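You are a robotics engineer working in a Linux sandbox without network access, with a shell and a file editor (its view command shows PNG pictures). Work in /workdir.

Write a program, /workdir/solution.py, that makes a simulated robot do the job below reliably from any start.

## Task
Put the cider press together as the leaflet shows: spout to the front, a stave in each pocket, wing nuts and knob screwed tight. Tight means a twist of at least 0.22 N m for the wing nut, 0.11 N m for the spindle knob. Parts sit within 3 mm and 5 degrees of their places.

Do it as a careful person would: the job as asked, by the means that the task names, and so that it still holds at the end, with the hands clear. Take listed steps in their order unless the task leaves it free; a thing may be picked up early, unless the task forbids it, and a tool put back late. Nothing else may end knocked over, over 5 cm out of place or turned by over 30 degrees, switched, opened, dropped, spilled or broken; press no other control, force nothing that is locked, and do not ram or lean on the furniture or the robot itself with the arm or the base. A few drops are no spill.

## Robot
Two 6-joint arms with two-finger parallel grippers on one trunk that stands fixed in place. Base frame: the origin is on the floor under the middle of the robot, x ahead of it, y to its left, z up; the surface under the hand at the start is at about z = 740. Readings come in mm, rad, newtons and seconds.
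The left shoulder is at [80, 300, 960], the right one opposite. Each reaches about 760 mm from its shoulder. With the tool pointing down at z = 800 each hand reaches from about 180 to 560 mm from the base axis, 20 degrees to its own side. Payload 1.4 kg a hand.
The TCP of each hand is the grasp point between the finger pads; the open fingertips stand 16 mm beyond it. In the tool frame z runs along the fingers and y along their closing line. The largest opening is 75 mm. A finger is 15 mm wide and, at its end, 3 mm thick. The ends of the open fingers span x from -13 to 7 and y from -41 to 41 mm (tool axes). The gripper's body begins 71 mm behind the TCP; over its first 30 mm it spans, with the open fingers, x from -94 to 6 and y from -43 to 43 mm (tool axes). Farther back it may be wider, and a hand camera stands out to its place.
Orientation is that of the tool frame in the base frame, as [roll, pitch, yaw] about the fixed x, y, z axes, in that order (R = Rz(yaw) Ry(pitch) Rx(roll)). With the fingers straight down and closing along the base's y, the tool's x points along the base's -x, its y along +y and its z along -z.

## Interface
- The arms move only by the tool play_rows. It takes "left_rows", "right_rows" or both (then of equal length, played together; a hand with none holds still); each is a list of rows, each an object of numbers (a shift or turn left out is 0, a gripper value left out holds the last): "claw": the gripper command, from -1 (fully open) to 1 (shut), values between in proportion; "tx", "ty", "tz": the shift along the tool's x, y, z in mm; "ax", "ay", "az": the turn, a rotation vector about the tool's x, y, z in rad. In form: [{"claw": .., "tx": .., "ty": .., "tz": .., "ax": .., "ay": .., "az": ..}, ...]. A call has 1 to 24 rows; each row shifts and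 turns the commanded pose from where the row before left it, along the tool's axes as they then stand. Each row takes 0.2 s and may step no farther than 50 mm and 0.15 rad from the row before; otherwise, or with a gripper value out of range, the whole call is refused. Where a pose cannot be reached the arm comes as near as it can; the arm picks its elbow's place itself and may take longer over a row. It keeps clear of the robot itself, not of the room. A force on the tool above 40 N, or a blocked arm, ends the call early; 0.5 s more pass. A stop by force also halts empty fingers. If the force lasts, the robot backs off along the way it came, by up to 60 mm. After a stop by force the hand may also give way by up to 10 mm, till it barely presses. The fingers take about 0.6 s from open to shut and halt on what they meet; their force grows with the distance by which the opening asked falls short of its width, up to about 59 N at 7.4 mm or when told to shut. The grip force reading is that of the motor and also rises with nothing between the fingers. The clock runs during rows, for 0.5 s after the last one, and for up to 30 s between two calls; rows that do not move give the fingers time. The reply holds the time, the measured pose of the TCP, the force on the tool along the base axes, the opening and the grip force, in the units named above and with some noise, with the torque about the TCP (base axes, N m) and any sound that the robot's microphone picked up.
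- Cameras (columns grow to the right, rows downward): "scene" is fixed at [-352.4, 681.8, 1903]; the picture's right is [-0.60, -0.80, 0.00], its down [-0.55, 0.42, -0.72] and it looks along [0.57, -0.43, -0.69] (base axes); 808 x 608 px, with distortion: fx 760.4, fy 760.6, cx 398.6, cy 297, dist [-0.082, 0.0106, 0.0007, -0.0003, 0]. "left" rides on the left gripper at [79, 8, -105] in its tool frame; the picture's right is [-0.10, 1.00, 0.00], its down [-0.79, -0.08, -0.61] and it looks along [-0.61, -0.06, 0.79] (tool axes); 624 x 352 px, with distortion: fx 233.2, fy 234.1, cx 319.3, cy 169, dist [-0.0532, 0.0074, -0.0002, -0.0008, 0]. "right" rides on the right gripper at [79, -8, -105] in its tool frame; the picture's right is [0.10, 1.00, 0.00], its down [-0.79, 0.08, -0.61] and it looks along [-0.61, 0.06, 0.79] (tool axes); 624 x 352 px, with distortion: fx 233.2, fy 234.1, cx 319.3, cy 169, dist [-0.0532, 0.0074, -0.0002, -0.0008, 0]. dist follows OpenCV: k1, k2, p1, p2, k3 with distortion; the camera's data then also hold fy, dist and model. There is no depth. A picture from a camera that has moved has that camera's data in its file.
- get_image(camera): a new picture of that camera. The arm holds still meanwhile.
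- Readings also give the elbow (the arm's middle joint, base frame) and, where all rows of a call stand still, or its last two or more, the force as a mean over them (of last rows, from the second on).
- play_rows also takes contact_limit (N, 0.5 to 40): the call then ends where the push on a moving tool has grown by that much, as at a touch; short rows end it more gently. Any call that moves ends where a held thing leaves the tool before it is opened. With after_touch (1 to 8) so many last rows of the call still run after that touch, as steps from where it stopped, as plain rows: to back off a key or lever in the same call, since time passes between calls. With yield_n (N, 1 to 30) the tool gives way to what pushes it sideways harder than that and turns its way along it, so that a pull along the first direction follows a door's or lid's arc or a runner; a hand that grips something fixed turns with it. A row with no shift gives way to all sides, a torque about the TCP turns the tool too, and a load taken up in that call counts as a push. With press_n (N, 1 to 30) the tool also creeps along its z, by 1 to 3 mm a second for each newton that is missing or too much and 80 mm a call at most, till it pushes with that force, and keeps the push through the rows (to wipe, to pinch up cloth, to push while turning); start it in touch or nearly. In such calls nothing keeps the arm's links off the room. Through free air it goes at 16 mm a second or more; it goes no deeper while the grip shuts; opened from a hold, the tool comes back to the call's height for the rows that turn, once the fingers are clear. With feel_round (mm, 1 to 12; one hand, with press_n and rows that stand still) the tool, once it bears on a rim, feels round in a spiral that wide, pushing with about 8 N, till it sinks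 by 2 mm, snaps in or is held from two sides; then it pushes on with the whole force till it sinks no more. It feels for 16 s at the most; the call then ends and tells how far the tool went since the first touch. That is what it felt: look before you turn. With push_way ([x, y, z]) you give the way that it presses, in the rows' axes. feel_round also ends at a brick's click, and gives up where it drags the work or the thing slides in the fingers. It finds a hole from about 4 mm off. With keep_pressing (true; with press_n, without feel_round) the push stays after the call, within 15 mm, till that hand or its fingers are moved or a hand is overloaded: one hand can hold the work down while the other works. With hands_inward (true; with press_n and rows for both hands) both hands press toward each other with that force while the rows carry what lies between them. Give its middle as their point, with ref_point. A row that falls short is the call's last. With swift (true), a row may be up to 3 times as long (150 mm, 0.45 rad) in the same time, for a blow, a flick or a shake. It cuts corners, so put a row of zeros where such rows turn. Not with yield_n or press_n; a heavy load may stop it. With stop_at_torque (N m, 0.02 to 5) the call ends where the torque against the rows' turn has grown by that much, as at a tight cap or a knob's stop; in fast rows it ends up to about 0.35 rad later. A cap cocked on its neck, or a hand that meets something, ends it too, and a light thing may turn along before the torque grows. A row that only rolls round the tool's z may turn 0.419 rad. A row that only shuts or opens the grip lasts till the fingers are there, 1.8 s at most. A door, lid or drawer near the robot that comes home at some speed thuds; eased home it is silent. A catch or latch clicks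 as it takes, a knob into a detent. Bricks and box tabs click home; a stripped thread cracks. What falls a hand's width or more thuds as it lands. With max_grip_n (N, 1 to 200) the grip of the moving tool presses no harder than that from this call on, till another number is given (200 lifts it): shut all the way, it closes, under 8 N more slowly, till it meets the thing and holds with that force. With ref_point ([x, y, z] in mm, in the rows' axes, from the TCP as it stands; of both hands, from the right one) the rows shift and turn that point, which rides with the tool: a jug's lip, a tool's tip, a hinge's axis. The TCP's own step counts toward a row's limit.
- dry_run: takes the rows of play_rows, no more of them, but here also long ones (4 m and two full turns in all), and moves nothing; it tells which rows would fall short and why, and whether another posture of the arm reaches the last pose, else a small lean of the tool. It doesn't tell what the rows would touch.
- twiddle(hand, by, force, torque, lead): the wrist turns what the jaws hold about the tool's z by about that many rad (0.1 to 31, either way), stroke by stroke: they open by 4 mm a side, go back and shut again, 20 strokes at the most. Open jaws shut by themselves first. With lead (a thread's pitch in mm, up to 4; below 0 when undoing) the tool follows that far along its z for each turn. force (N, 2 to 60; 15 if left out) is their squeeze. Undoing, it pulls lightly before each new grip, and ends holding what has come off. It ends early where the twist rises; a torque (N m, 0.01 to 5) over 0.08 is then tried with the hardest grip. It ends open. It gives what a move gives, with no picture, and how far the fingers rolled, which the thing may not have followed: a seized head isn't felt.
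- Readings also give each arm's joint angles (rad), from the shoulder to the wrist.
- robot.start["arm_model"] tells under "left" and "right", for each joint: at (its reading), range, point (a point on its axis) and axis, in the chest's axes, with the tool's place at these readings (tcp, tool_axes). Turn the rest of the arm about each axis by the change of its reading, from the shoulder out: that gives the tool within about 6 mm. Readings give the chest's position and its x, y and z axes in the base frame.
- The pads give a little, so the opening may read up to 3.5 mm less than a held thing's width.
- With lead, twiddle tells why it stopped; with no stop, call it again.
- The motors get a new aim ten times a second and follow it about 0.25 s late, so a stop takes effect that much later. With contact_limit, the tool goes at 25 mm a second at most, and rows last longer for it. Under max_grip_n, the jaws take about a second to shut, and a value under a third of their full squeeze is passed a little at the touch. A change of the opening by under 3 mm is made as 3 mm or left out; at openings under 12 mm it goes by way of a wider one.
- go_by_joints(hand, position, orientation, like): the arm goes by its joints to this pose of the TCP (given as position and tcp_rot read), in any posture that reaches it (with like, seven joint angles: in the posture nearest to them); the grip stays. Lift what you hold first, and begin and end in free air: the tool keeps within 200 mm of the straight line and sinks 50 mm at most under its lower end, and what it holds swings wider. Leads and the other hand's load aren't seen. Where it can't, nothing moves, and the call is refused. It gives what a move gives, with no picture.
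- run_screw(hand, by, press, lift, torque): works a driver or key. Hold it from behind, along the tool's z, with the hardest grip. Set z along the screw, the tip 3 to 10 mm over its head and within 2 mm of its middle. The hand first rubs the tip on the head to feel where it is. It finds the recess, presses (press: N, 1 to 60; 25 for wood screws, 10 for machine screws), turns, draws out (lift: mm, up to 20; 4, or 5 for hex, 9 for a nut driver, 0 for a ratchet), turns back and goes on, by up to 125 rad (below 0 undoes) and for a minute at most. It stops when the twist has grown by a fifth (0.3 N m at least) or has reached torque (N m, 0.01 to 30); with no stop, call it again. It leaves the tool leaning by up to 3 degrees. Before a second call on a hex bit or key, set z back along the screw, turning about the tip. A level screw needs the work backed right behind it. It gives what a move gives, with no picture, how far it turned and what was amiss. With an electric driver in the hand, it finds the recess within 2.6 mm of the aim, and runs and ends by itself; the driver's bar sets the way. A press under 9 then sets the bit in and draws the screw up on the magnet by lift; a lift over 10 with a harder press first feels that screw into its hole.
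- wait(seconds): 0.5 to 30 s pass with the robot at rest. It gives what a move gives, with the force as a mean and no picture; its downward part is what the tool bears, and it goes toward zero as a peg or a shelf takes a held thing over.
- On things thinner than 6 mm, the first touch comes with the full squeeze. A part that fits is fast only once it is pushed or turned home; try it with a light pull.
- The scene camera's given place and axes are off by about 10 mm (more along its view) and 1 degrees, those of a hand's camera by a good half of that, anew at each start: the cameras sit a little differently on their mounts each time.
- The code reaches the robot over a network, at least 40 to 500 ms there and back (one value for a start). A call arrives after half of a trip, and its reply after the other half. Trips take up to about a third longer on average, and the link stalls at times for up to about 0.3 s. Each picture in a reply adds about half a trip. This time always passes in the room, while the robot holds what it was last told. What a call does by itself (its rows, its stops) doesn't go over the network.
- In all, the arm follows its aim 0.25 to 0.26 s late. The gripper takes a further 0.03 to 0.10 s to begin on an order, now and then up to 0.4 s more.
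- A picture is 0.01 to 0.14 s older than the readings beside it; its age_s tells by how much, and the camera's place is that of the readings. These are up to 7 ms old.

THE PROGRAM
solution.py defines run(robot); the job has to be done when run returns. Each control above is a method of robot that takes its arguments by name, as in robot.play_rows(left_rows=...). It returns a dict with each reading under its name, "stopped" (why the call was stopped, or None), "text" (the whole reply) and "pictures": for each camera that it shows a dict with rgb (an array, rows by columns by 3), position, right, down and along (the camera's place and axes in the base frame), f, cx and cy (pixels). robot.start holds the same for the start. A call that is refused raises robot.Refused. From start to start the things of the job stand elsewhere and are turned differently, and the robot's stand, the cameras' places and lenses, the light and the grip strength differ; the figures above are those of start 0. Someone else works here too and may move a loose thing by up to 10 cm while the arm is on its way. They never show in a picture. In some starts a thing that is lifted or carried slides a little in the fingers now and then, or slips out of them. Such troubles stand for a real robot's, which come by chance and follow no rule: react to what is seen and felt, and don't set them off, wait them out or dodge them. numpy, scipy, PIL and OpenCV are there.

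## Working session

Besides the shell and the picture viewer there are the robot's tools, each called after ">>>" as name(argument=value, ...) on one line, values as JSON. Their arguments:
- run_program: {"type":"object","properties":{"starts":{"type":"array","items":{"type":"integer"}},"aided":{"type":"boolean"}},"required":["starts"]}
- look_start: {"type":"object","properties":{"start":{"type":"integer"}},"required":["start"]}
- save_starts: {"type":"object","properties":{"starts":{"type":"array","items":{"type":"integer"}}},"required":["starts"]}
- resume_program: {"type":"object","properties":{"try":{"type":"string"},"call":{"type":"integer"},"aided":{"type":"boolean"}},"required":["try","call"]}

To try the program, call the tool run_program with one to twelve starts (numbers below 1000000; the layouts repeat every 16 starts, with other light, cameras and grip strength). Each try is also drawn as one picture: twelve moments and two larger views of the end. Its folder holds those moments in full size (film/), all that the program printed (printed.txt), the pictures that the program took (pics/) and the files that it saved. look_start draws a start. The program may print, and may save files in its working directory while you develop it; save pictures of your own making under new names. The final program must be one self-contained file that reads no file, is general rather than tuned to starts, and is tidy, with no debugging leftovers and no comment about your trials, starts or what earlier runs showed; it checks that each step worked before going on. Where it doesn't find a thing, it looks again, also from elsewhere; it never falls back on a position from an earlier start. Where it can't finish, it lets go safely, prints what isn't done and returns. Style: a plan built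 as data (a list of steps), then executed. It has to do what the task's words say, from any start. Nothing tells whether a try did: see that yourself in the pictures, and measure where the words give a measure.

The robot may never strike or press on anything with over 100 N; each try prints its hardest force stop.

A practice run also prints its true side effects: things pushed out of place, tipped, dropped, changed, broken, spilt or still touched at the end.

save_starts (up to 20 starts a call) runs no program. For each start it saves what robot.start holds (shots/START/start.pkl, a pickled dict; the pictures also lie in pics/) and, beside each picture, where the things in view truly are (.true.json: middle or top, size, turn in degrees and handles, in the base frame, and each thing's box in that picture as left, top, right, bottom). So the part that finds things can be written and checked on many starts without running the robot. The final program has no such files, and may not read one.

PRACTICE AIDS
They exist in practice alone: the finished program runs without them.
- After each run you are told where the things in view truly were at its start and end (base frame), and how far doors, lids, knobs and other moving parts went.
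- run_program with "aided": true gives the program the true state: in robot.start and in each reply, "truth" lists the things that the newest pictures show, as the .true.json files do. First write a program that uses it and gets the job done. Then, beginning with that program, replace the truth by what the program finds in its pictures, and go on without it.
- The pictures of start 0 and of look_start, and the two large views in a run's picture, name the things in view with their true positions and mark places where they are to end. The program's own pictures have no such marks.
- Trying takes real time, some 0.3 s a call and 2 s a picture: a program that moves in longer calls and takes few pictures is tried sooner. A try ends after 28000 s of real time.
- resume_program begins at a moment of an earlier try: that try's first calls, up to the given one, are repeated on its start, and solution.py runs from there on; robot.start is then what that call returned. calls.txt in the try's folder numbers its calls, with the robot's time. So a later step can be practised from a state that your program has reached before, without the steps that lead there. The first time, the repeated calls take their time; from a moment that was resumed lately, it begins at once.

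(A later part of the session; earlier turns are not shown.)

```bash
cd /workdir; cat src/d_vision.py src/e_parts.py
```

```text
# ---------------------------------------------------------------- pictures and edge fitting


class Picture:
    """A picture with its lens, its colour gradients and its tints."""

    def __init__(self, data):
        self.rgb = np.asarray(data["rgb"], np.float32)
        self.focal = np.array([data["f"], data.get("fy", data["f"])])
        self.centre = np.array([data["cx"], data["cy"]])
        self.dist = np.array(data.get("dist", np.zeros(5)), float)
        self.size = np.array(self.rgb.shape[1::-1])
        smooth = cv2.GaussianBlur(self.rgb, (0, 0), 0.6)
        self.slopes = [cv2.Scharr(smooth, cv2.CV_32F, 1 - k, k) / 32 for k in (0, 1)]
        self.tints, self.table_tint, self.edge_maps = tints(smooth), None, {}

    def edges(self, level):
        """How strong an edge of each of eight directions runs near each pixel; each level is twice as blurred."""
        if level not in self.edge_maps:
            if level:
                maps = [cv2.GaussianBlur(np.float32(m), (0, 0), 0.6 * 2 ** level) for m in self.edges(level - 1)]
            else:
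                (gx, gy), total = self.slopes, np.ones((1, 3))
                xx, xy, yy = (cv2.transform(product, total) for product in (gx * gx, gx * gy, gy * gy))
                size, slant = np.minimum(np.sqrt(xx + yy), 12), np.arctan2(2 * xy, xx - yy)
                maps = [size * (np.maximum(np.cos(slant - k * PI / 4), 0) ** 2 - 0.1) for k in range(8)]
            self.edge_maps[level] = np.array(maps, np.float16)
        return self.edge_maps[level]

    def project(self, points):
        """Pixels of points in the camera's frame; those behind it land far outside."""
        flat = np.clip(points[..., :2] / np.maximum(points[..., 2:], 1e-3), -2.2, 2.2)
        x, y = flat[..., 0], flat[..., 1]
        k1, k2, p1, p2, k3 = self.dist
        r2 = x * x + y * y
        gain = 1 + r2 * (k1 + r2 * (k2 + r2 * k3))
        return np.stack([x * gain + 2 * p1 * x * y + p2 * (r2 + 2 * x * x),
                         y * gain + 2 * p2 * x * y + p1 * (r2 + 2 * y * y)], -1) * self.focal + self.centre

    def rays(self, pixels):
        lens = np.array([[self.focal[0], 0, self.centre[0]], [0, self.focal[1], self.centre[1]], [0, 0, 1]])
        flat = cv2.undistortPoints(np.array(pixels, float).reshape(-1, 1, 2), lens, self.dist)[:, 0]
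        return np.c_[flat, np.ones(len(flat))]

    def shows(self, pixels, border=3):
        return ((pixels >= border) & (pixels <= self.size - 1 - border)).all(-1)


def sample(image, pixels):
    """An image's values at pixels of any array shape; zero outside."""
    flat = pixels.reshape(-1, 2).astype(np.float32)
    grid = np.resize(flat, (len(flat) // 1024 + 1, 1024, 2))
    values = cv2.remap(image, grid, None, cv2.INTER_LINEAR)
    return values.reshape(-1, *image.shape[2:])[:len(flat)].reshape(pixels.shape[:-1] + image.shape[2:])


class Contour:
    """Points along the edges of a shape that a camera would see; pose is the shape's, in the camera's frame."""

    def __init__(self, picture, shape, pose, others=(), spacing=3.0):
        eye = inv(pose)[:3, 3]
        shown, outward = shape.outline(eye)
        ends = shape.points[shape.edges[shown]]
        seen = apply(pose, ends)
        size = np.linalg.norm(np.diff(picture.project(seen), axis=1)[:, 0], axis=1) / spacing
        count = np.clip(np.ceil(size), 1, 150).astype(int)
        edge = np.repeat(np.arange(len(shown)), count)
        part = (np.arange(len(edge)) - np.repeat(np.cumsum(count) - count, count) + 0.5) / count[edge]
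        points = ends[edge, 0] + part[:, None] * (ends[edge, 1] - ends[edge, 0])
        weight = np.minimum(size / count, 1)[edge]
        seen = apply(pose, points)
        keep = np.flatnonzero(picture.shows(picture.project(seen)) & (seen[:, 2] > 20))
        keep = keep[~shape.hides(eye, points[keep])]
        for other, other_pose in others:
            back = inv(other_pose)
            keep = keep[~other.hides(back[:3, 3], apply(back, seen[keep]))]
        self.picture, self.stuffs = picture, shape.edge_stuffs[shown[edge[keep]]]
        self.points, self.weight = points[keep], weight[keep]
        pixels = self.pixels(pose)
        along = unit(self.pixels(pose, 0.1 * unit(ends[:, 1] - ends[:, 0])[edge[keep]]) - pixels)
        self.normal = along[:, ::-1] * (1, -1)
        outward = outward[edge[keep]]
        self.rim = outward.any(1)
        self.normal[((self.pixels(pose, 0.1 * outward) - pixels) * self.normal).sum(1) < 0] *= -1

    def pixels(self, pose, offset=0.0):
        return self.picture.project(apply(pose, self.points + offset))

    def across(self, pose):
        """Where each point falls, measured across its edge."""
        return (self.pixels(pose) * self.normal).sum(1)

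    def motion(self, pose):
        """How each point's pixel moves with the shape's pose (n by 2 by 6)."""
        here = self.pixels(pose)
        by_shift = np.stack([self.pixels(pose, 0.01 * e) - here for e in np.eye(3)], 2) / 0.01
        return np.concatenate([by_shift, np.cross(self.points[:, None], by_shift)], 2)

    def slopes(self, pose):
        """The part of that motion which goes across each edge (n by 6)."""
        return (self.motion(pose) * self.normal[..., None]).sum(1)

    def strengths(self, pose, offsets):
        """How strong an edge of the right direction the picture has at each offset across each point."""
        spots = self.pixels(pose)[:, None] + offsets[:, None] * self.normal[:, None]
        along = self.normal[:, None, ::-1] * (1, -1)
        gx, gy = (sum(sample(s, spots + k * along) for k in (-1, 0, 1)) / 3 for s in self.picture.slopes)
        nx, ny = self.normal[:, 0, None, None], self.normal[:, 1, None, None]
        return np.linalg.norm(gx * nx + gy * ny, axis=2) - 0.5 * np.linalg.norm(gy * nx - gx * ny, axis=2)

    def likeness(self, pose, offsets):
        """How well the hue just inside each offset across each point suits what the shape is made of there."""
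        if self.picture.table_tint is None:
            return np.ones(offsets.shape)
        spots = self.pixels(pose)[:, None] + (offsets - 1.6 * self.rim[:, None])[..., None] * self.normal[:, None]
        hue, (own, scatter) = (sample(self.picture.tints, spots) - self.picture.table_tint)[..., :2], HUES
        own, scatter = own[self.stuffs, None], scatter[self.stuffs, None]
        part = np.clip((hue * own).sum(2) / ((own * own).sum(2) + 1e-9), 0.55, 1.3)
        return 0.2 + 0.8 * np.exp(-0.5 * ((hue - part[..., None] * own) ** 2).sum(2) / scatter ** 2)

    def candidates(self, pose, reach, most=4):
        """The clearest edges of the picture within reach of each point: their places across and their worth."""
        offsets = np.arange(-math.ceil(reach) - 0.5, math.ceil(reach) + 0.6, 0.5)
        strength = self.strengths(pose, offsets)
        before, here, after = strength[:, :-2], strength[:, 1:-1], strength[:, 2:]
        peaks = np.where((here >= before) & (here > after) & (here > 2.0), here, 0)
        rows, best = np.arange(len(peaks))[:, None], np.argsort(-peaks, 1)[:, :most]
        fine = 0.25 * (after - before) / np.maximum(2 * here - before - after, 1e-6)
        peaks, found = peaks[rows, best], offsets[1:-1][best] + np.clip(fine[rows, best], -0.3, 0.3)
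        like = self.likeness(pose, found)
        worth = np.sqrt(peaks * like ** 2 / np.maximum((peaks * like ** 2).max(1, keepdims=True), 1e-6))
        return self.across(pose)[:, None] + found, worth * np.minimum(peaks / 7, like)


class Fit:
    """A shape's pose fitted to one picture's edges, starting from a belief (pose and covariance)."""

    def __init__(self, picture, shape, prior, cov, others=(), start=None, reach=None):
        self.pose, self.prior = prior if start is None else start, prior
        self.info, self.support, self.surprise = np.zeros((6, 6)), 0.0, 0.0
        stiffness = np.linalg.inv(cov + spread(0.02, 0.01))
        for last in (False, True):
            contour = Contour(picture, shape, self.pose, others)
            self.seen = contour.weight.sum()
            if self.seen < 6:
                return
            slopes = contour.slopes(self.pose)
            doubt = np.sqrt(((slopes @ cov) * slopes).sum(1).mean())
            wide = 1.0 if last else min(max(doubt, 0.8), reach or 4.0)
            places, worth = contour.candidates(self.pose, 2.5 * wide + 1)
            weight = contour.weight / (0.35 ** 2 * (1 + self.seen / 60))
            slopes, fatter = np.c_[slopes, -1.0 * contour.rim], 0.0
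            for width in np.geomspace(wide, 0.6, 5 if last else 8):
                miss = places + fatter * contour.rim[:, None] - contour.across(self.pose)[:, None]
                like = worth * np.exp(-0.5 * (miss / width) ** 2)
                share = like / (like.sum(1, keepdims=True) + 0.15) * weight[:, None]
                info = slopes.T @ (slopes * share.sum(1)[:, None])
                pull = slopes.T @ (share * miss).sum(1)
                info[6, 6] += 1 / 0.2 ** 2
                pull[6] -= fatter / 0.2 ** 2
                total = info.copy()
                total[:6, :6] += stiffness
                pull[:6] -= stiffness @ six_of(inv(prior) @ self.pose)
                change = np.linalg.solve(total, pull)
                self.pose, fatter = self.pose @ step_of(change[:6]), fatter + change[6]
        self.info = info[:6, :6] - np.outer(info[:6, 6], info[:6, 6]) / info[6, 6]
        self.offset = six_of(inv(prior) @ self.pose)
        self.surprise = self.offset @ stiffness @ self.offset
        self.support = (worth * np.exp(-0.5 * (miss / 0.8) ** 2)).max(1) @ contour.weight / self.seen

    def score(self, par=0.25):
        """How much speaks for the fit, if edges with so much support speak neither for nor against it."""
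        return (self.support - par) * self.seen / math.sqrt(1 + self.seen / 60) - 0.25 * self.surprise


def best_fit(picture, shape, prior, cov, others=(), tries=2400, keep=4):
    """The best fit; where the belief is loose, starts are drawn from it and narrowed down from coarse to fine."""
    best = Fit(picture, shape, prior, cov, others)
    contour = Contour(picture, shape, prior, others, 5.0)
    if len(contour.points) < 4:
        return best
    values, vectors = np.linalg.eigh(cov)
    root, random = vectors * np.sqrt(np.maximum(values, 0)), np.random.default_rng(0)
    some = random.permutation(len(contour.points))[:220]
    motion, pixels, weight = contour.motion(prior)[some] @ root, contour.pixels(prior)[some], contour.weight[some]
    direction = np.rint(np.arctan2(*contour.normal[some].T[::-1]) * 8 / PI).astype(int) % 8
    values, vectors = np.linalg.eigh(np.einsum("nia,nib->ab", motion, motion) / (2 * len(some)))
    doubts = np.sqrt(np.maximum(values, 1e-6))
    if doubts[-1] < 1.0:
        return best
    draws, width = np.zeros((1, 6)), 1.3 * doubts[-1]
    while width > 0.5:
        fresh = random.normal(size=(tries, 6)) * np.minimum(width / doubts, 1.3 if len(draws) == 1 else 0.5)
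        draws = np.r_[draws, draws[np.arange(tries) % len(draws)] + fresh]
        spots = np.rint(pixels + np.tensordot(draws @ vectors.T, motion, (1, 2))).astype(int)
        columns, rows = np.clip(spots, 0, picture.size - 1).T
        level = int(np.clip(math.log2(width / 1.4), 0, 3))
        rating = weight @ (picture.edges(level)[direction[:, None], rows, columns] * picture.shows(spots).T)
        rating = rating / max(rating.max(), 1e-6) - 0.004 * (draws ** 2).sum(1)
        chosen = []
        for _ in range(min(int(6 * width) + keep, 60)):
            chosen.append(rating.argmax())
            rating[np.linalg.norm((draws - draws[chosen[-1]]) * doubts, axis=1) < max(width / 3, 1.2)] = -np.inf
        draws, width = draws[chosen], width / 2
    for draw in draws[:keep]:
        fit = Fit(picture, shape, prior, cov, others, prior @ step_of(root @ vectors @ draw), 1.5)
        best = max(best, fit, key=Fit.score)
    return best
# ---------------------------------------------------------------- the parts

POST_Y, POST_TOP, BASE_TOP, YOKE_TOP, SPINDLE_TOP = 102.0, 215.7, 24.8, 43.6, 102.4
POCKET_ANGLES = degrees(0, 320, 40)
# How far the table top reaches, in x and y, round the base that is screwed to it.
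TABLE_ROUND_BASE = np.array([(-210, 490), (-695, 695)])


def base_shape():
    pieces, marks, solids = [block((-79.4, 79.4), (-127.2, 127.2), (0, 24.4), "oak")], [], []
    for side in (-1, 1):
        pieces.append(lathe([(7.9, 24.4), (7.9, 173.7), (5.9, 175.7), (4.8, 175.7), (4.8, POST_TOP)], "steel",
                            shift(0, side * POST_Y), 20))
        marks += [mark for x in (-64.1, 64.1) for mark in circle(4.5, shift(x, side * 111.5, 24.4), 10)]
        solids += [ring(0, 8, 24, 176, side * POST_Y), ring(0, 5, 176, 216, side * POST_Y)]
    return Shape(pieces, marks, solids + [box((-80, 80), (-128, 128), (0, BASE_TOP))])


def pan_shape():
    """The spout points toward -x."""
    pieces = [tube(76.95, 79.95, 0, 23.3, "red", n=54, notch=8 / 77), prism(polygon(24, 77.5), 0.5, 3.2, "red"),
              prism(polygon(9, 50.3), 3.2, 21, "red"), block((-103.8, -77), (-11, 11), (0, 3.2), "red")]
    near, far = apply(turn(2, -20 * DEG), [(50.3, 16.45, 0), (61.3, 16.45, 0)])[:, :2]
    for angle in POCKET_ANGLES:
        pieces.append(block((61.5, 64.75), (-10.85, 10.85), (3.2, 21), "red", turn(2, angle)))
        pieces.append(prism([near, far, far * (1, -1), near * (1, -1)], 3.2, 21, "red", turn(2, angle + 20 * DEG)))
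    pieces += [block((-16.9, 16.9), (77, 117.9), (11.7, 21), "red", turn(2, angle)) for angle in (0, PI)]
    pieces += [block((-103.8, -78), ys, (0, 14.8), "red") for ys in ((8, 11), (-11, -8))]
    marks = circle(9, shift(0, POST_Y, 21)) + circle(9, shift(0, -POST_Y, 21))
    return Shape(pieces, marks, [ring(77, 80, 0, 24), ring(0, 80, 0, 4), ring(0, 65, 0, 21),
                                 box((-17, 17), (80, 118), (12, 21)), box((-17, 17), (-118, -80), (12, 21)),
                                 box((-104, -80), (-11, 11), (0, 15))])


def yoke_shape():
    pieces = [block((-16.8, 16.8), (-122, 122), (18.1, 43.6), "oak"), prism(polygon(6, 13.4, PI / 6), 43.6, 52, "brass"),
              lathe([(7.2, 0), (7.2, 77), (11, 77), (11, 79.5), (3.7, 79.5), (3.7, SPINDLE_TOP)], "steel", n=16),
              block((-4.8, 4.8), (-4.8, 4.8), (79.5, 93.2), "steel")]
    marks = [mark for y in (-POST_Y, POST_Y) for z in (18.1, 43.6) for mark in circle(5.5, shift(0, y, z), 14)]
    return Shape(pieces, marks, [box((-17, 17), (-122, 122), (18, 44)), ring(0, 14.5, 44, 52), ring(0, 7.2, 0, 77),
                                 ring(0, 11, 77, 79.5), ring(0, 5, 79, SPINDLE_TOP)])


def wheel_shape():
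    pieces = [lathe([(48 + 5.75 * math.cos(a), 5.5 + 5.75 * math.sin(a)) for a in degrees(0, 330, 30)], "green",
                    n=40, hollow=True), tube(5.5 * 2 ** 0.5, 11.85 * 2 ** 0.5, 0, 13, "green", turn(2, PI / 4), 4)]
    pieces += [block((11.85, 48), (-3.5, 3.5), (2.2, 8.5), "green", turn(2, a)) for a in degrees(0, 270, 90)]
    return Shape(pieces, (), [ring(42.5, 53.5, 0, 11), box((-12, 12), (-12, 12), (0, 13)),
                              box((-45, 45), (-3.5, 3.5), (2, 8.5)), box((-3.5, 3.5), (-45, 45), (2, 8.5))])


def nut_shape():
    wing = [(7.5, 0), (22.6, 12.8), (22, 21), (15, 21.8), (7.5, 9.4)]
    pieces = [prism(wing, -1.8, 1.8, "brass", turn(2, angle) @ turn(0, PI / 2)) for angle in (0, PI)]
    return Shape(pieces + [tube(5.25, 9.4, 0, 10, "brass", n=20)], (),
                 [ring(0, 9.4, 0, 10), box((9, 22.6), (-1.8, 1.8), (4, 22)), box((-22.6, -9), (-1.8, 1.8), (4, 22))])


def leaflet_shape():
    board = block((0, 3), (-205, 205), (0, 296), "paper", turn(1, 30 * DEG))
    steps = [box((0.577 * z, 185), (-207, 207), (z, z + 32)) for z in range(0, 256, 32)]
    return Shape([board, block((3, 185), (-205, 205), (0, 2), "paper")], (), steps)


SHAPES = {
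    "base": base_shape(), "pan": pan_shape(), "yoke": yoke_shape(), "wheel": wheel_shape(), "nut": nut_shape(),
    "stave": Shape([block((-4.6, 4.6), (-15.6, 15.6), (0, 99.8), "oak")], (), [box((-5, 5), (-16, 16), (0, 100))]),
    "hoop": Shape([lathe([(64, 0), (67, 0), (67, 20.4), (53.3, 20.4), (53.3, 17.4), (64, 17.4)], "steel", n=54,
                         hollow=True)], (), [ring(64, 67, 0, 20.4), ring(53.3, 67, 17.4, 20.4)]),
    "plate": Shape([lathe([(47, 0), (47, 15.4), (14.8, 15.4), (14.8, 99.3)], "oak", n=36)],
                   circle(10.7, shift(0, 0, 99.3)), [ring(0, 47, 0, 16), ring(0, 15, 0, 100)]),
    "washer": Shape([tube(5.5, 12.5, 0, 1.9, "steel", n=24)], (), [ring(0, 12.5, 0, 2)]),
    "knob": Shape([lathe([(13, 0)] + [(13 * math.cos(a), 13 + 9.5 * math.sin(a)) for a in degrees(0, 84, 14)],
                         "black", n=20)], (), [ring(0, 13, 0, 22.5)]),
    "rack": boxes("pine", ((-59.7, 59.7), (-84.8, 84.8), (0, 25.5))),
    "rest": boxes("pine", ((-17.8, 17.8), (-50, 50), (0, 5.4)), ((-15.9, 15.9), (22.2, 29.8), (5.4, 13.6)),
                  ((-15.9, 15.9), (-29.8, -22.2), (5.4, 13.6))),
    "cradle": boxes("pine", ((-23.8, 23.8), (-50.3, 50.3), (0, 5.4)), ((-23.8, 23.8), (50.3, 69.9), (0, 27.3)),
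                    ((-23.8, 23.8), (-69.9, -50.3), (0, 27.3))),
    "leaflet": leaflet_shape()}

WEIGHTS = dict(pan=5.3, stave=0.22, hoop=2.8, plate=1.2, yoke=3.7, washer=0.06, nut=0.35, wheel=2.6, knob=0.15)
STAVES = tuple(f"stave {k + 1}" for k in range(9))
WASHERS, NUTS = ("washer 1", "washer 2"), ("nut 1", "nut 2")
PARTS = ("pan", *STAVES, "hoop", "plate", "yoke", *WASHERS, *NUTS, "wheel", "knob")
# What the rack and the washers' rest hold, and where.
CONTENTS = {
    "rack": dict(zip(STAVES, [stand(-33, y, 6, PI / 2) for y in range(-68, 69, 34)]
                     + [stand(33, y, 6, PI / 2) for y in range(-51, 52, 34)])),
    "rest": dict(zip(WASHERS, (shift(0, -26, 14), shift(0, 26, 14))))}


def kind_of(name):
    return name.split()[0]


def shape_of(name):
    return SHAPES[kind_of(name)]
```

```bash
cd /workdir; cat src/f_belief.py src/g_paint.py
```

```text
# ---------------------------------------------------------------- what is believed to be where

# An arm's errors: joint offsets, sag of joints 2 to 5 per N m, play of joints 1 and 5, shift and lean of its foot.
ERROR_MEAN = np.r_[np.zeros(6), np.array([0.03, 0.03, 0.45, 0.45, -0.08, -0.05]) * DEG, 0, 0, 0, 0, -0.5 * DEG]
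ERROR_DOUBT = np.r_[np.array([1, 1.3, 1.3, 2.5, 2.5, 2.5, 0.04, 0.08, 0.25, 0.3, 0.06, 0.05]) * DEG,
                    20, 20, 20, 0.7 * DEG, 0.7 * DEG]
LINK_WEIGHTS = ((1, (0, 0, 130), 14.7), (2, (-55, 0, 130), 9.8), (3, (0, 0, 40), 3.9), (4, (0, 0, 20), 3.9),
                (5, (10, 0, 75), 6.9))
UNEXPLAINED = spread(0.55, 0.14)
FIT_FLOOR, FIT_TRUST = spread(0.12, 0.12), 0.2


class Belief:
    """A Kalman filter over the arms' errors and a tree of poses: hands, cameras and things.

    Each pose is kept in its parent's frame, with its error as a small step in its own axes.
    """

    def __init__(self):
        self.cov, self.slots = np.zeros((0, 0)), {}
        self.local, self.parent, self.tools = {}, {}, {}
        self.errors = {hand: ERROR_MEAN.copy() for hand in HANDS}
        self.play = {hand: np.zeros(6) for hand in HANDS}
        self.weights = dict(WEIGHTS)
        self.joints, self.opening = {}, {}
        self.table, self.table_tints = np.array([(200.0, 900.0), (-600.0, 700.0)]), {}

    def begin(self, reply, scene):
        for hand in HANDS:
            self.grow(hand + " errors", np.diag(ERROR_DOUBT ** 2))
            self.add(hand, None, np.eye(4), UNEXPLAINED)
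            self.add(hand + " camera", hand, camera_mount(hand), spread((3, 3.3, 7), 0.35))
            self.joints[hand] = joints_for(hand, tool_read(reply, hand))
        self.read(reply)
        for hand in HANDS:
            self.pin(hand, None, tool_read(reply, hand), spread(3, 1000))
        axes, _, back = np.linalg.svd(np.c_[scene["right"], scene["down"], scene["along"]])
        self.add("scene camera", None, frame(axes @ back, scene["position"]), spread((8, 8, 16), 0.9))

    def grow(self, name, cov):
        old = len(self.cov)
        self.slots.setdefault(name, slice(old, old + len(cov)))
        self.cov = np.pad(self.cov, (0, max(0, self.slots[name].stop - old)))
        self.cov[self.slots[name]] = self.cov[:, self.slots[name]] = 0
        self.cov[self.slots[name], self.slots[name]] = cov

    def add(self, name, parent, local, cov):
        self.grow(name, cov)
        self.parent[name], self.local[name] = parent, local

    def forget(self, name):
        for child in self.children(name):
            self.hang(child, None)
        self.local.pop(name, None)
        self.parent.pop(name, None)

    def lose(self, name):
        """Nothing is known of a thing but over which spot it last was; it is kept out of the way, under the table."""
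        self.local[name] = moved(self.local[name], (TABLE - 200 - self.middle(name)[2]) * UP)

    def is_lost(self, name):
        return name not in self.local or self.middle(name)[2] < TABLE - 100

    def things(self):
        return [name for name in self.local if kind_of(name) in SHAPES]

    def children(self, parent):
        return [name for name in self.things() if self.parent[name] == parent]

    def read(self, reply):
        """Take in the readings; the farther an arm went, the less of its unexplained error is left."""
        for hand in HANDS:
            joints, slot = joints_for(hand, tool_read(reply, hand)), self.slots[hand]
            went = joints - self.joints[hand]
            kept = math.exp(-length(went) / 0.25 - 0.15 * min(length(went) / 0.008, 1))
            self.local[hand] = step_of(six_of(self.local[hand]) * kept)
            self.cov[slot] *= kept
            self.cov[:, slot] *= kept
            self.cov[slot, slot] += (1 - kept ** 2) * UNEXPLAINED
            self.play[hand] = np.clip(self.play[hand] + went / (0.1 * DEG), -1, 1)
            self.joints[hand], self.opening[hand] = joints, reply[hand + "_grip_width"]
        self.tools = {}

    def load(self, hand):
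        """The weight that a hand carries, and where it acts in the tool's frame."""
        for name in self.children(hand) if self.opening[hand] > EMPTY else ():
            return self.weights[kind_of(name)], apply(self.local[name], shape_of(name).middle * UP * 0.8)
        return 0.0, np.zeros(3)

    def joint_terms(self, hand, joints):
        """How the first twelve errors turn the joints (6 by 12)."""
        frames = links(hand, joints)
        weight, centre = self.load(hand)
        twists, torques = joint_twists(frames), np.zeros(6)
        for link, centre, weight in (*LINK_WEIGHTS, (6, centre, weight)):
            x, y, _ = apply(frames[link], centre)
            torques[:link + 1] += weight / 1000 * (x * twists[4] - y * twists[3] - twists[2])[:link + 1]
        return np.c_[np.eye(6), np.diag(torques)[:, 1:5], np.diag(self.play[hand])[:, [0, 4]]]

    def foot(self, hand):
        errors, at = self.errors[hand], shift(*shoulder(hand))
        return at @ step_of(np.r_[errors[12:], 0]) @ inv(at)

    def arm(self, hand):
        """The true frames of an arm's links and tool, and how the tool moves with the arm's errors."""
        if hand not in self.tools:
            joints, errors = self.joints[hand], self.errors[hand]
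            terms, lost = self.joint_terms(hand, joints), lengthwise(joints)
            foot = moved(self.foot(hand), -lost @ errors[12:15])
            frames = [foot @ f for f in links(hand, joints + terms @ errors[:12])]
            slopes = np.c_[joint_twists(frames) @ terms, adjoint(shift(*shoulder(hand)))[:, :5]]
            slopes[:3, 12:15] -= lost
            self.tools[hand] = frames, slopes
        return self.tools[hand]

    def joints_to_read(self, hand, poses):
        """Roughly what the joints read when the tool truly is at a pose, or at each of many."""
        terms = self.joint_terms(hand, self.joints[hand])
        return joints_for(hand, inv(self.foot(hand)) @ poses @ inv(self.local[hand])) - terms @ self.errors[hand][:12]

    def links_at(self, hand, joints):
        """Roughly the true frames of the links at other readings."""
        terms, foot = self.joint_terms(hand, joints if joints.ndim == 1 else self.joints[hand]), self.foot(hand)
        return [foot @ f for f in links(hand, joints + terms @ self.errors[hand][:12])]

    def spare_reach(self, hand, joints):
        """How much farther than at such readings an arm could truly reach."""
        bend = joints[..., 2] - FOREARM_BEND
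        along = (turn(2, joints[..., 0]) @ turn(1, joints[..., 1] + bend / 2))[..., :3, 2]
        return 514 - 516 * np.cos(bend / 2) - 0.42 * np.maximum(along @ self.errors[hand][12:15], 0)

    def reading_for(self, hand, pose):
        """What the tool reads when it truly is at a pose."""
        errors, joints = self.errors[hand], self.joints_to_read(hand, pose)
        for _ in range(3):
            foot = moved(self.foot(hand), -lengthwise(np.maximum(joints, (-PI, -PI, 0.45, 0, 0, 0))) @ errors[12:15])
            joints = joints_for(hand, inv(foot) @ pose @ inv(self.local[hand])) - self.joint_terms(hand, joints) @ errors[:12]
        return links(hand, joints)[-1]

    def pose(self, name):
        if name is None:
            return np.eye(4)
        return (self.arm(name)[0][-1] if name in HANDS else self.pose(self.parent[name])) @ self.local[name]

    def middle(self, name):
        return apply(self.pose(name), shape_of(name).middle)

    def slopes(self, name):
        """How a pose moves, as a twist in the base frame, with each number of the state."""
        if name is None:
            return np.zeros((6, len(self.cov)))
        out = self.slopes(self.parent[name])
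        out[:, self.slots[name]] += adjoint(self.pose(name))
        if name in HANDS:
            out[:, self.slots[name + " errors"]] = self.arm(name)[1]
        return out

    def relation(self, name, origin):
        """A pose in the frame of another, how it moves with the state, and its covariance."""
        pose = self.pose(name)
        slopes = adjoint(inv(pose)) @ (self.slopes(name) - self.slopes(origin))
        return inv(self.pose(origin)) @ pose, slopes, slopes @ self.cov @ slopes.T

    def learn(self, slopes, info, pull):
        """The Kalman update, for a measurement given by its information and its pull."""
        gain = self.cov @ slopes.T @ np.linalg.inv(np.eye(6) + info @ slopes @ self.cov @ slopes.T)
        change = gain @ pull
        self.cov -= gain @ info @ slopes @ self.cov
        self.cov = (self.cov + self.cov.T) / 2
        for name in self.local:
            self.local[name] = self.local[name] @ step_of(change[self.slots[name]])
        for hand in HANDS:
            if hand in self.local:
                self.errors[hand] += change[self.slots[hand + " errors"]]
        self.tools = {}

    def pin(self, name, origin, measured, cov):
        """Learn that a pose, in the frame of another, is about as given."""
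        pose, slopes, _ = self.relation(name, origin)
        info = np.linalg.inv(cov)
        self.learn(slopes, info, info @ six_of(inv(pose) @ measured))

    def accept(self, fit, slopes, cov):
        floor = FIT_TRUST * np.linalg.inv(np.eye(6) + FIT_TRUST * fit.info @ FIT_FLOOR)
        pull = (fit.info + np.linalg.inv(cov + spread(0.02, 0.01))) @ fit.offset
        self.learn(slopes, floor @ fit.info, floor @ pull)

    def hang(self, name, parent):
        """From now on a thing rides with another parent."""
        pose, slopes, cov = self.relation(name, parent)
        slot, row = self.slots[name], slopes @ self.cov
        self.cov[slot], self.cov[:, slot] = row, row.T
        self.cov[slot, slot] = cov
        self.parent[name], self.local[name], self.tools = parent, pose, {}

    def own_axes(self, name, cov, axes):
        """A covariance given in the axes of some pose, in those of a thing."""
        into = adjoint(inv(self.pose(name)) @ axes)
        return into @ cov @ into.T

    def loosen(self, name, cov, axes=None):
        """A thing may have moved in its parent's frame; cov is in its own axes, or in those of the pose given."""
        self.cov[self.slots[name], self.slots[name]] += cov if axes is None else self.own_axes(name, cov, axes)

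    def clashes(self, name, pose):
        """Whether a thing at a pose would lie deep in another, just where one of its kind is, or off its hand's pads."""
        if (hand := self.parent.get(name)) in HANDS:
            pads = PAD + np.outer((-0.5, 0.5), (0, self.opening[hand], 0))
            if shape_of(name).distances(apply(inv(pose) @ self.pose(hand), pads)).max() > 10:
                return True
        points, middle = apply(pose, shape_of(name).cloud()), apply(pose, shape_of(name).middle)
        return any((shape_of(other).distances(apply(inv(self.pose(other)), points)) < -3).mean() > 0.15
                   or kind_of(other) == kind_of(name) and length(self.middle(other) - middle) < 12
                   for other in self.things() if other != name)

    def shapes(self, camera=None):
        """Every thing and every piece of the robot with its pose, as a camera would see them."""
        out = {name: (shape_of(name), self.pose(name)) for name in self.things()}
        out["trunk"] = TRUNK, np.eye(4)
        for hand in HANDS:
            own = camera == hand + " camera"
            out[hand] = gripper_shape(round(self.opening[hand]), 1.0 if own else 2.0), self.pose(hand)
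            if not own:
                out.update({(hand, link): (shape, self.arm(hand)[0][link]) for link, shape in LIMBS.items()})
        back = inv(self.pose(camera))
        return {name: (shape, back @ pose) for name, (shape, pose) in out.items()}
def paint(picture, items, corner=(0, 0), size=None):
    """What shapes, each with its pose in the camera's frame, put into each pixel: a stuff's number, or -1."""
    canvas, faces = np.full((picture.size if size is None else size)[::-1], -1, np.int16), []
    for shape, pose in items:
        points, eye = apply(pose, shape.points), inv(pose)[:3, 3]
        pixels = np.rint((picture.project(points) - corner) * 8).astype(np.int32)
        sights = eye - shape.face_middles
        far = np.linalg.norm(sights, axis=1)
        faces += [(far[k], pixels[shape.faces[k]], STUFFS.index(shape.stuffs[k]))
                  for k in np.flatnonzero((sights * shape.face_normals).sum(1) > 0)
                  if points[shape.faces[k], 2].min() > 5]
    for _, corners, stuff in sorted(faces, key=lambda face: -face[0]):
        cv2.fillConvexPoly(canvas, corners, stuff, cv2.LINE_8, 3)
    return canvas
```

```bash
cd /workdir; cat src/h_sight.py
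```

```text
# ---------------------------------------------------------------- seeing and finding things

FLAT = spread((12, 12, 0.15), (0.1, 0.1, 12))
# How things may lie: their pose over the spot they rest on, the period of their yaw, and the doubt about the pose.
RESTS = {kind: [(np.eye(4), period * DEG, FLAT)] for kind, period in dict(
    base=0, pan=360, wheel=90, hoop=0, plate=0, knob=0, nut=180, rack=360, rest=180, cradle=180, stave=180,
    washer=0).items()}
RESTS["leaflet"] = [(np.eye(4), 0, spread((12, 12, 2), (0.5, 1, 12)))]
RESTS["nut"].append((shift(0, 5, 9.4) @ turn(0, PI / 2), 2 * PI, spread((12, 2, 12), (30, 12, 30))))
RESTS["stave"].append((shift(-50, 0, 4.6) @ turn(1, PI / 2), PI, spread((0.5, 12, 12), (12, 0.5, 0.5))))
RESTS["plate"].append((shift(-30, 0, 49.4) @ turn(1, 111 * DEG), 2 * PI, spread((4.5, 12, 11), (12, 1, 4))))
RESTS["yoke"] = [(shift(z=4), PI, spread((12, 12, 6), (8, 3, 12))),
                 (shift(-31, 0, 24) @ turn(1, PI / 2), 2 * PI, spread((10, 12, 12), (12, 6, 6)))]
# The heights above the table at which a fallen thing may lie, on or against another, and what they add to the doubt.
FLOORS = ((0, spread(0, 0)), (10, spread(12, 14)), (25, spread(2, 1)))
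# A pose for a sought thing: how much speaks for it, the doubt about it, and what the thing is then on.
Guess = collections.namedtuple("Guess", "merit pose doubt parent")
SURE, BEYOND_DOUBT, PAR, COLOUR, SHAKY = 3.0, 200.0, 0.5, 0.5, spread(1.5, 0.5)
PERCHED, CREPT = spread(1.2, (2, 2, 4)), spread(1.2, 0.8)
# These stand about square to the robot.
SQUARE_YAWS = {"base": degrees(-10, 10, 10), "leaflet": degrees(-24, 24, 6)}


@functools.lru_cache(None)
def sought_shape(kind, held):
    """A thing as it is sought: with what it holds, and the leaflet with the bare table at its foot."""
    pieces = list(SHAPES[kind].pieces)
    for name in held:
        pieces += [(apply(CONTENTS[kind][name], points), faces, stuff) for points, faces, stuff in shape_of(name).pieces]
    if kind == "leaflet":
        pieces.append(block((-45, -2), (-205, 205), (-1, 0), "table"))
    return Shape(pieces, SHAPES[kind].marks)


class View:
    """A picture from one camera, by which the belief is corrected and in which things are sought."""

    def __init__(self, belief, camera, data):
        self.belief, self.camera, self.picture, self.fits = belief, camera + " camera", Picture(data), {}
        self.picture.table_tint, self.joints = belief.table_tints.get(self.camera), dict(belief.joints)
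        self.robot = [item for name, item in belief.shapes(self.camera).items() if name not in belief.things()]

    @property
    def eye(self):
        """The camera's pose, by all that is known now, even if its arm has moved on."""
        belief, hand = self.belief, self.belief.parent[self.camera]
        if hand is None or belief.joints[hand] is self.joints[hand]:
            return belief.pose(self.camera)
        return belief.links_at(hand, self.joints[hand])[-1] @ belief.local[self.camera]

    def others(self, *names):
        back = inv(self.eye)
        return self.robot + [(shape_of(name), back @ self.belief.pose(name))
                             for name in self.belief.things() if name not in names]

    def fit_mount(self, hand):
        """Learn where the camera sits from its own wide open gripper."""
        pose, slopes, cov = self.belief.relation(hand, self.camera)
        fit = best_fit(self.picture, gripper_wire(hand), pose, cov, tries=8000, keep=6)
        if fit.support > 0.6:
            self.belief.accept(fit, slopes, cov)
        return fit.support > 0.6

    def match(self, name, least=0.45, reach=None, slack=None, odds=5.0):
        """Fit one thing near where it is believed to be, and learn from the fit if it holds.

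        Slack is the covariance of a shift that the thing may or may not have had.  It is taken on if it improves
        the score by the odds.
        """
        pose, slopes, cov = self.belief.relation(name, self.camera)

        def fitted(doubt):
            given = self.picture, shape_of(name), pose, doubt, self.others(name)
            fit = Fit(*given, reach=reach) if reach else best_fit(*given)
            fit.good = fit.seen >= 8 and fit.support > least + 1.5 / fit.seen and fit.surprise < 30
            return fit

        fit = fitted(cov)
        if slack is None and fit.surprise >= 30 and fit.support > least + 0.1:
            slack, odds = CREPT, 0.0
        if slack is not None:
            loose = fitted(cov + slack)
            better = loose.good and loose.score(least) > fit.score(least) + odds
            if better and not self.belief.clashes(name, self.eye @ loose.pose):
                self.belief.loosen(name, slack)
                fit, cov = loose, cov + slack
        if fit.good:
            self.belief.accept(fit, slopes, cov)
        self.fits[name] = fit
        return fit.good

    def size_of(self, name):
        """How large a thing stands in the picture, in pixels."""
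        points = apply(inv(self.eye) @ self.belief.pose(name), shape_of(name).cloud())
        pixels = self.picture.project(points)
        pixels = pixels[self.picture.shows(pixels) & (points[:, 2] > 20)]
        return length(np.ptp(pixels, axis=0)) if len(pixels) else 0.0

    def correct(self, wanted=(), skip=(), most=4):
        """Match the largest of the things in view, and then the wanted ones."""
        sizes = {name: self.size_of(name) for name in self.belief.things()
                 if name not in (*wanted, *skip, "leaflet")}
        for name in sorted(sizes, key=sizes.get, reverse=True)[:most + 3]:
            if most and sizes[name] > 25:
                most -= self.match(name)
        for name in wanted:
            self.match(name)

    def ground(self, area, height, step):
        """A level grid over an area: its points, their pixels, and which of them the picture shows."""
        grid = np.stack(np.meshgrid(*(np.arange(*span, step) for span in area), [height], indexing="ij"), -1)[:, :, 0]
        points = apply(inv(self.eye), grid)
        pixels = self.picture.project(points)
        return grid, pixels, self.picture.shows(pixels) & (points[..., 2] > 20)

    def hidden(self):
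        return cv2.dilate((paint(self.picture, self.robot) >= 0).astype(np.uint8), np.ones((5, 5))) > 0

    def table_pixels(self):
        """The rows and columns of a grid over the inner part of the table top."""
        _, pixels, shown = self.ground(self.belief.table * 0.8 + self.belief.table.mean(1)[:, None] * 0.2, TABLE, 4)
        return tuple(pixels[shown].astype(int).T[::-1])

    def learn_tint(self):
        """Learn how this camera shows the table top; all other colours are told beside that one."""
        seen = self.picture.tints[self.table_pixels()][~self.hidden[self.table_pixels()]]
        usual = np.abs(seen - np.median(seen, 0))[:, :2].max(1) < 0.06
        self.picture.table_tint = self.belief.table_tints[self.camera] = np.median(seen[usual], 0)

    def tint(self):
        """Each pixel's tints beside those of the table top around it."""
        tint = self.picture.tints - self.picture.table_tint
        bare = np.zeros(tint.shape[:2], np.float32)
        bare[self.table_pixels()] = 1
        small, local = tint[::6, ::6], 0
        bare = (cv2.dilate(bare, np.ones((9, 9))) * ~self.hidden)[::6, ::6]
        for width in (16, 8):
            weight = (bare * np.exp(-0.5 * (((small - local) / np.float32((0.025, 0.03, 0.25))) ** 2).sum(2)))[..., None]
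            local = (cv2.GaussianBlur(small * weight, (0, 0), width) + 0.01 * local) / (
                cv2.GaussianBlur(weight, (0, 0), width)[..., None] + 0.01)
        return tint - cv2.resize(local, self.picture.size)

    def chances(self):
        return stuff_chances(self.tint)

    def find_table(self):
        """Learn roughly how far the table top reaches."""
        grid, pixels, shown = self.ground(((100, 1300), (-1000, 1100)), TABLE, 10)
        top = cv2.morphologyEx(((sample(self.chances[0], pixels) > 0.5) & shown).astype(np.uint8), cv2.MORPH_OPEN,
                               np.ones((4, 4)))
        labels = cv2.connectedComponents(top)[1]
        inner = np.unique(labels[(np.abs(grid[..., :2] - (550, 50)) < (200, 550)).all(2)])
        points = grid[np.isin(labels, inner[inner > 0])]
        self.belief.table = np.percentile(points[:, :2], (0.3, 99.7), axis=0).T

    def over_table(self):
        """Which pixels have the table top behind them and no piece of the robot in front."""
        camera, (width, height) = self.eye, self.picture.size
        rays = self.picture.rays(np.mgrid[1.5:height:4, 1.5:width:4][::-1].transpose(1, 2, 0)) @ camera[:3, :3].T
        spots = camera[:2, 3] + rays[:, :2] * ((TABLE - camera[2, 3]) / np.minimum(rays[:, 2], -1e-3))[:, None]
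        inside = (np.abs(spots - self.belief.table.mean(1)) < np.ptp(self.belief.table, axis=1) / 2).all(1)
        inside = cv2.resize(inside.reshape(len(np.arange(1.5, height, 4)), -1).astype(np.uint8), (width, height))
        return (inside > 0) & ~self.hidden

    def evidence(self, shape, others):
        """For each stuff of a shape, how much each pixel speaks for it beside the others; and which pixels lie open."""
        known, speaks = cv2.dilate(paint(self.picture, others[len(self.robot):]), np.ones((3, 3))), {}
        explained = np.take_along_axis(self.chances, np.maximum(known, 0)[None], 0)[0]
        for stuff in set(map(STUFFS.index, shape.stuffs)):
            own = self.chances[stuff]
            worth = np.where(known >= 0, np.maximum(own - explained, 0), 1.5 * own - 0.5 * self.chances[0] - 0.5)
            speaks[stuff] = (worth * self.over_table).astype(np.float32)
        return speaks, (known < 0) & self.over_table

    def slide(self, shape, pose, evidence, reach):
        """The best level shift of a pose by colour, within reach: its worth, the pose, and the open pixels on it."""
        speaks, free = evidence
        camera = self.eye
        seen = inv(camera) @ pose
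        middle = apply(seen, shape.middle)
        margin = math.ceil(reach * self.picture.focal[0] / max(middle[2], 50))
        pixels = self.picture.project(apply(seen, shape.points))
        low = np.clip(pixels.min(0), -margin, self.picture.size).astype(int)
        size = np.clip(pixels.max(0) + 2, 0, self.picture.size + margin).astype(int) - low
        if size.min() < 2:
            return -np.inf, pose, 0, 0
        canvas = paint(self.picture, [(shape, seen)], low, size)
        cut = np.float32([[1, 0, margin - low[0]], [0, 1, margin - low[1]]])
        worth = np.zeros((2 * margin + 1,) * 2)
        for stuff in speaks:
            window = cv2.warpAffine(speaks[stuff], cut, size + 2 * margin, flags=cv2.INTER_NEAREST)
            worth += cv2.matchTemplate(window, (canvas == stuff).astype(np.float32), cv2.TM_CCORR)
        best = np.array(np.unravel_index(worth.argmax(), worth.shape)[::-1])
        cut[:, 2] -= best
        open_ = cv2.warpAffine(free.astype(np.uint8), cut, size, flags=cv2.INTER_NEAREST)[canvas >= 0].sum()
        ray = camera[:3, :3] @ self.picture.rays(self.picture.project(middle) + best - margin)[0]
        was = apply(pose, shape.middle)
        now = camera[:3, 3] + ray * (was[2] - camera[2, 3]) / min(ray[2], -0.05)
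        return worth.max(), shift(*(now - was)) @ pose, open_, (canvas >= 0).sum()

    def spots(self, shape, evidence, area, height, most):
        """Where in an area the most of a shape's colours lie."""
        step = shape.radius / 8
        grid, pixels, shown = self.ground(area, height, step)
        main = STUFFS.index(shape.stuffs[0])
        mass = cv2.GaussianBlur(np.maximum(sample(evidence[0][main], pixels), 0) * shown, (0, 0), 3.5)
        out = []
        while len(out) < most and mass.max() > 0.03:
            out.append(grid.reshape(-1, 3)[mass.argmax()])
            mass[np.linalg.norm(grid - out[-1], axis=2) < shape.radius] = 0
        return out

    def guesses(self, kind, shape, evidence, area, floor):
        """Poses on a floor at which the colours speak for a shape, each with the doubt about it."""
        spots = self.spots(shape, evidence, area, floor + shape.middle[2] / 2, 4)
        for rest, period, doubt in RESTS[kind]:
            rough, tried = [], []
            for spot, yaw in itertools.product(spots, SQUARE_YAWS.get(kind, np.arange(0, period + 0.01, 0.21))):
                pose = stand(0, 0, floor, yaw) @ rest
                pose[:2, 3] += spot[:2] - apply(pose, shape.middle)[:2]
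                rough.append(self.slide(shape, pose, evidence, 0.7 * shape.radius + 5)[:2])
            for worth, pose in sorted(rough, key=lambda item: -item[0]):
                if len(tried) < 5 and worth > 0 and all(np.greater(gap(pose, p), (10, 0.3)).any() for p in tried):
                    tried.append(pose)
                    yield self.slide(shape, pose, evidence, 0.2 * shape.radius)[1], doubt


class Search:
    """The search for a thing in some views: each gives guesses by its colours, and all together weigh them."""

    def __init__(self, belief, name):
        self.belief, self.name, self.kind = belief, name, kind_of(name)
        self.held = tuple(child for child in CONTENTS.get(name, ()) if belief.parent.get(child, name) == name)
        self.shape, self.views, self.guesses = sought_shape(self.kind, self.held), [], []

    def add(self, view):
        """Weigh the guesses in one more view."""
        others = view.others(self.name, *self.held)
        self.views.insert(0, (view, view.evidence(self.shape, others), others))
        self.guesses = [self.weigh(guess, self.views[:1]) for guess in self.guesses]

    def scan(self, view, area=None, floors=FLOORS[:1]):
        """Take in the guesses that one of the views gives within an area."""
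        views, area = sorted(self.views, key=lambda item: item[0] is not view), self.belief.table if area is None else area
        for height, give in floors:
            for pose, doubt in view.guesses(self.kind, self.shape, views[0][1], area, TABLE + height):
                if not any(self.alike(pose, other.pose) for other in self.guesses if other.merit > SURE):
                    guess = self.weigh(Guess(0.0, pose, (doubt + give) / 4, None), views)
                    if guess.merit > -SURE and not self.floats(guess.pose):
                        self.guesses.append(guess)

    def propose(self, parent, local, doubt):
        self.guesses.append(self.weigh(Guess(0.0, self.belief.pose(parent) @ local, doubt, parent), self.views))

    def alike(self, pose, other):
        shape = shape_of(self.name)
        return shape.distances(apply(inv(other) @ pose, shape.cloud())).max() < 5

    def floats(self, pose):
        """Whether a thing at a pose would lie in the table, or above it with nothing under it."""
        shape = shape_of(self.name)
        height = apply(pose, shape.points)[:, 2].min() - TABLE
        room = Room(self.belief, "left", [self.name, *self.held], False)
        return height < -8 or height > 6 and room.distances(apply(pose, shape.cloud())).min() > 6

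    def weigh(self, guess, views):
        """A guess, refined view by view and with the merit that their edges and colours add."""
        merit, pose, doubt, parent = guess
        for view, evidence, others in views:
            if merit < -SURE:
                break
            eye = view.eye
            fit = best_fit(view.picture, self.shape, inv(eye) @ pose, doubt + SHAKY, others, 1000, 2)
            if fit.seen >= 6:
                worth, _, open_, whole = view.slide(self.shape, eye @ fit.pose, evidence, 0)
                merit += fit.score(PAR - COLOUR * (worth - 0.3 * open_) / max(open_, 0.45 * whole, 1))
                if fit.support > 0.4:
                    gain = doubt @ np.linalg.inv(doubt + SHAKY + spread(0.02, 0.01))
                    left = np.linalg.inv(np.linalg.inv(doubt + SHAKY + spread(0.02, 0.01)) + FIT_TRUST * fit.info)
                    pose, doubt = pose @ step_of(gain @ fit.offset), doubt - gain @ (doubt - left @ gain.T)
        return Guess(merit, pose, doubt, parent)

    def best(self):
        """The guess with the most merit, if that is enough."""
        guesses = sorted((guess for guess in self.guesses if guess.merit > SURE), key=lambda guess: -guess.merit)
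        return next((guess for guess in guesses if not self.belief.clashes(self.name, guess.pose)), None)

    def settle(self):
        """The belief takes over the best guess; the answer says whether there is one."""
        belief, name, guess = self.belief, self.name, self.best()
        if guess is None:
            return False
        self.guesses = [other for other in self.guesses if not self.alike(other.pose, guess.pose)]
        belief.add(name, guess.parent, inv(belief.pose(guess.parent)) @ guess.pose, 4 * guess.doubt)
        if guess.parent is None:
            belief.loosen(name, spread((200, 200, 0) if len(self.views) == 1 else (2, 2, 0), 0), shift(*guess.pose[:3, 3]))
        for child in self.held:
            belief.add(child, name, CONTENTS[name][child], spread((0.6, 0.6, 0.3), (0.5, 0.5, 1)))
        for member in (name, *self.held):
            self.views[0][0].match(member, 0.35, 1.2)
        return True
```

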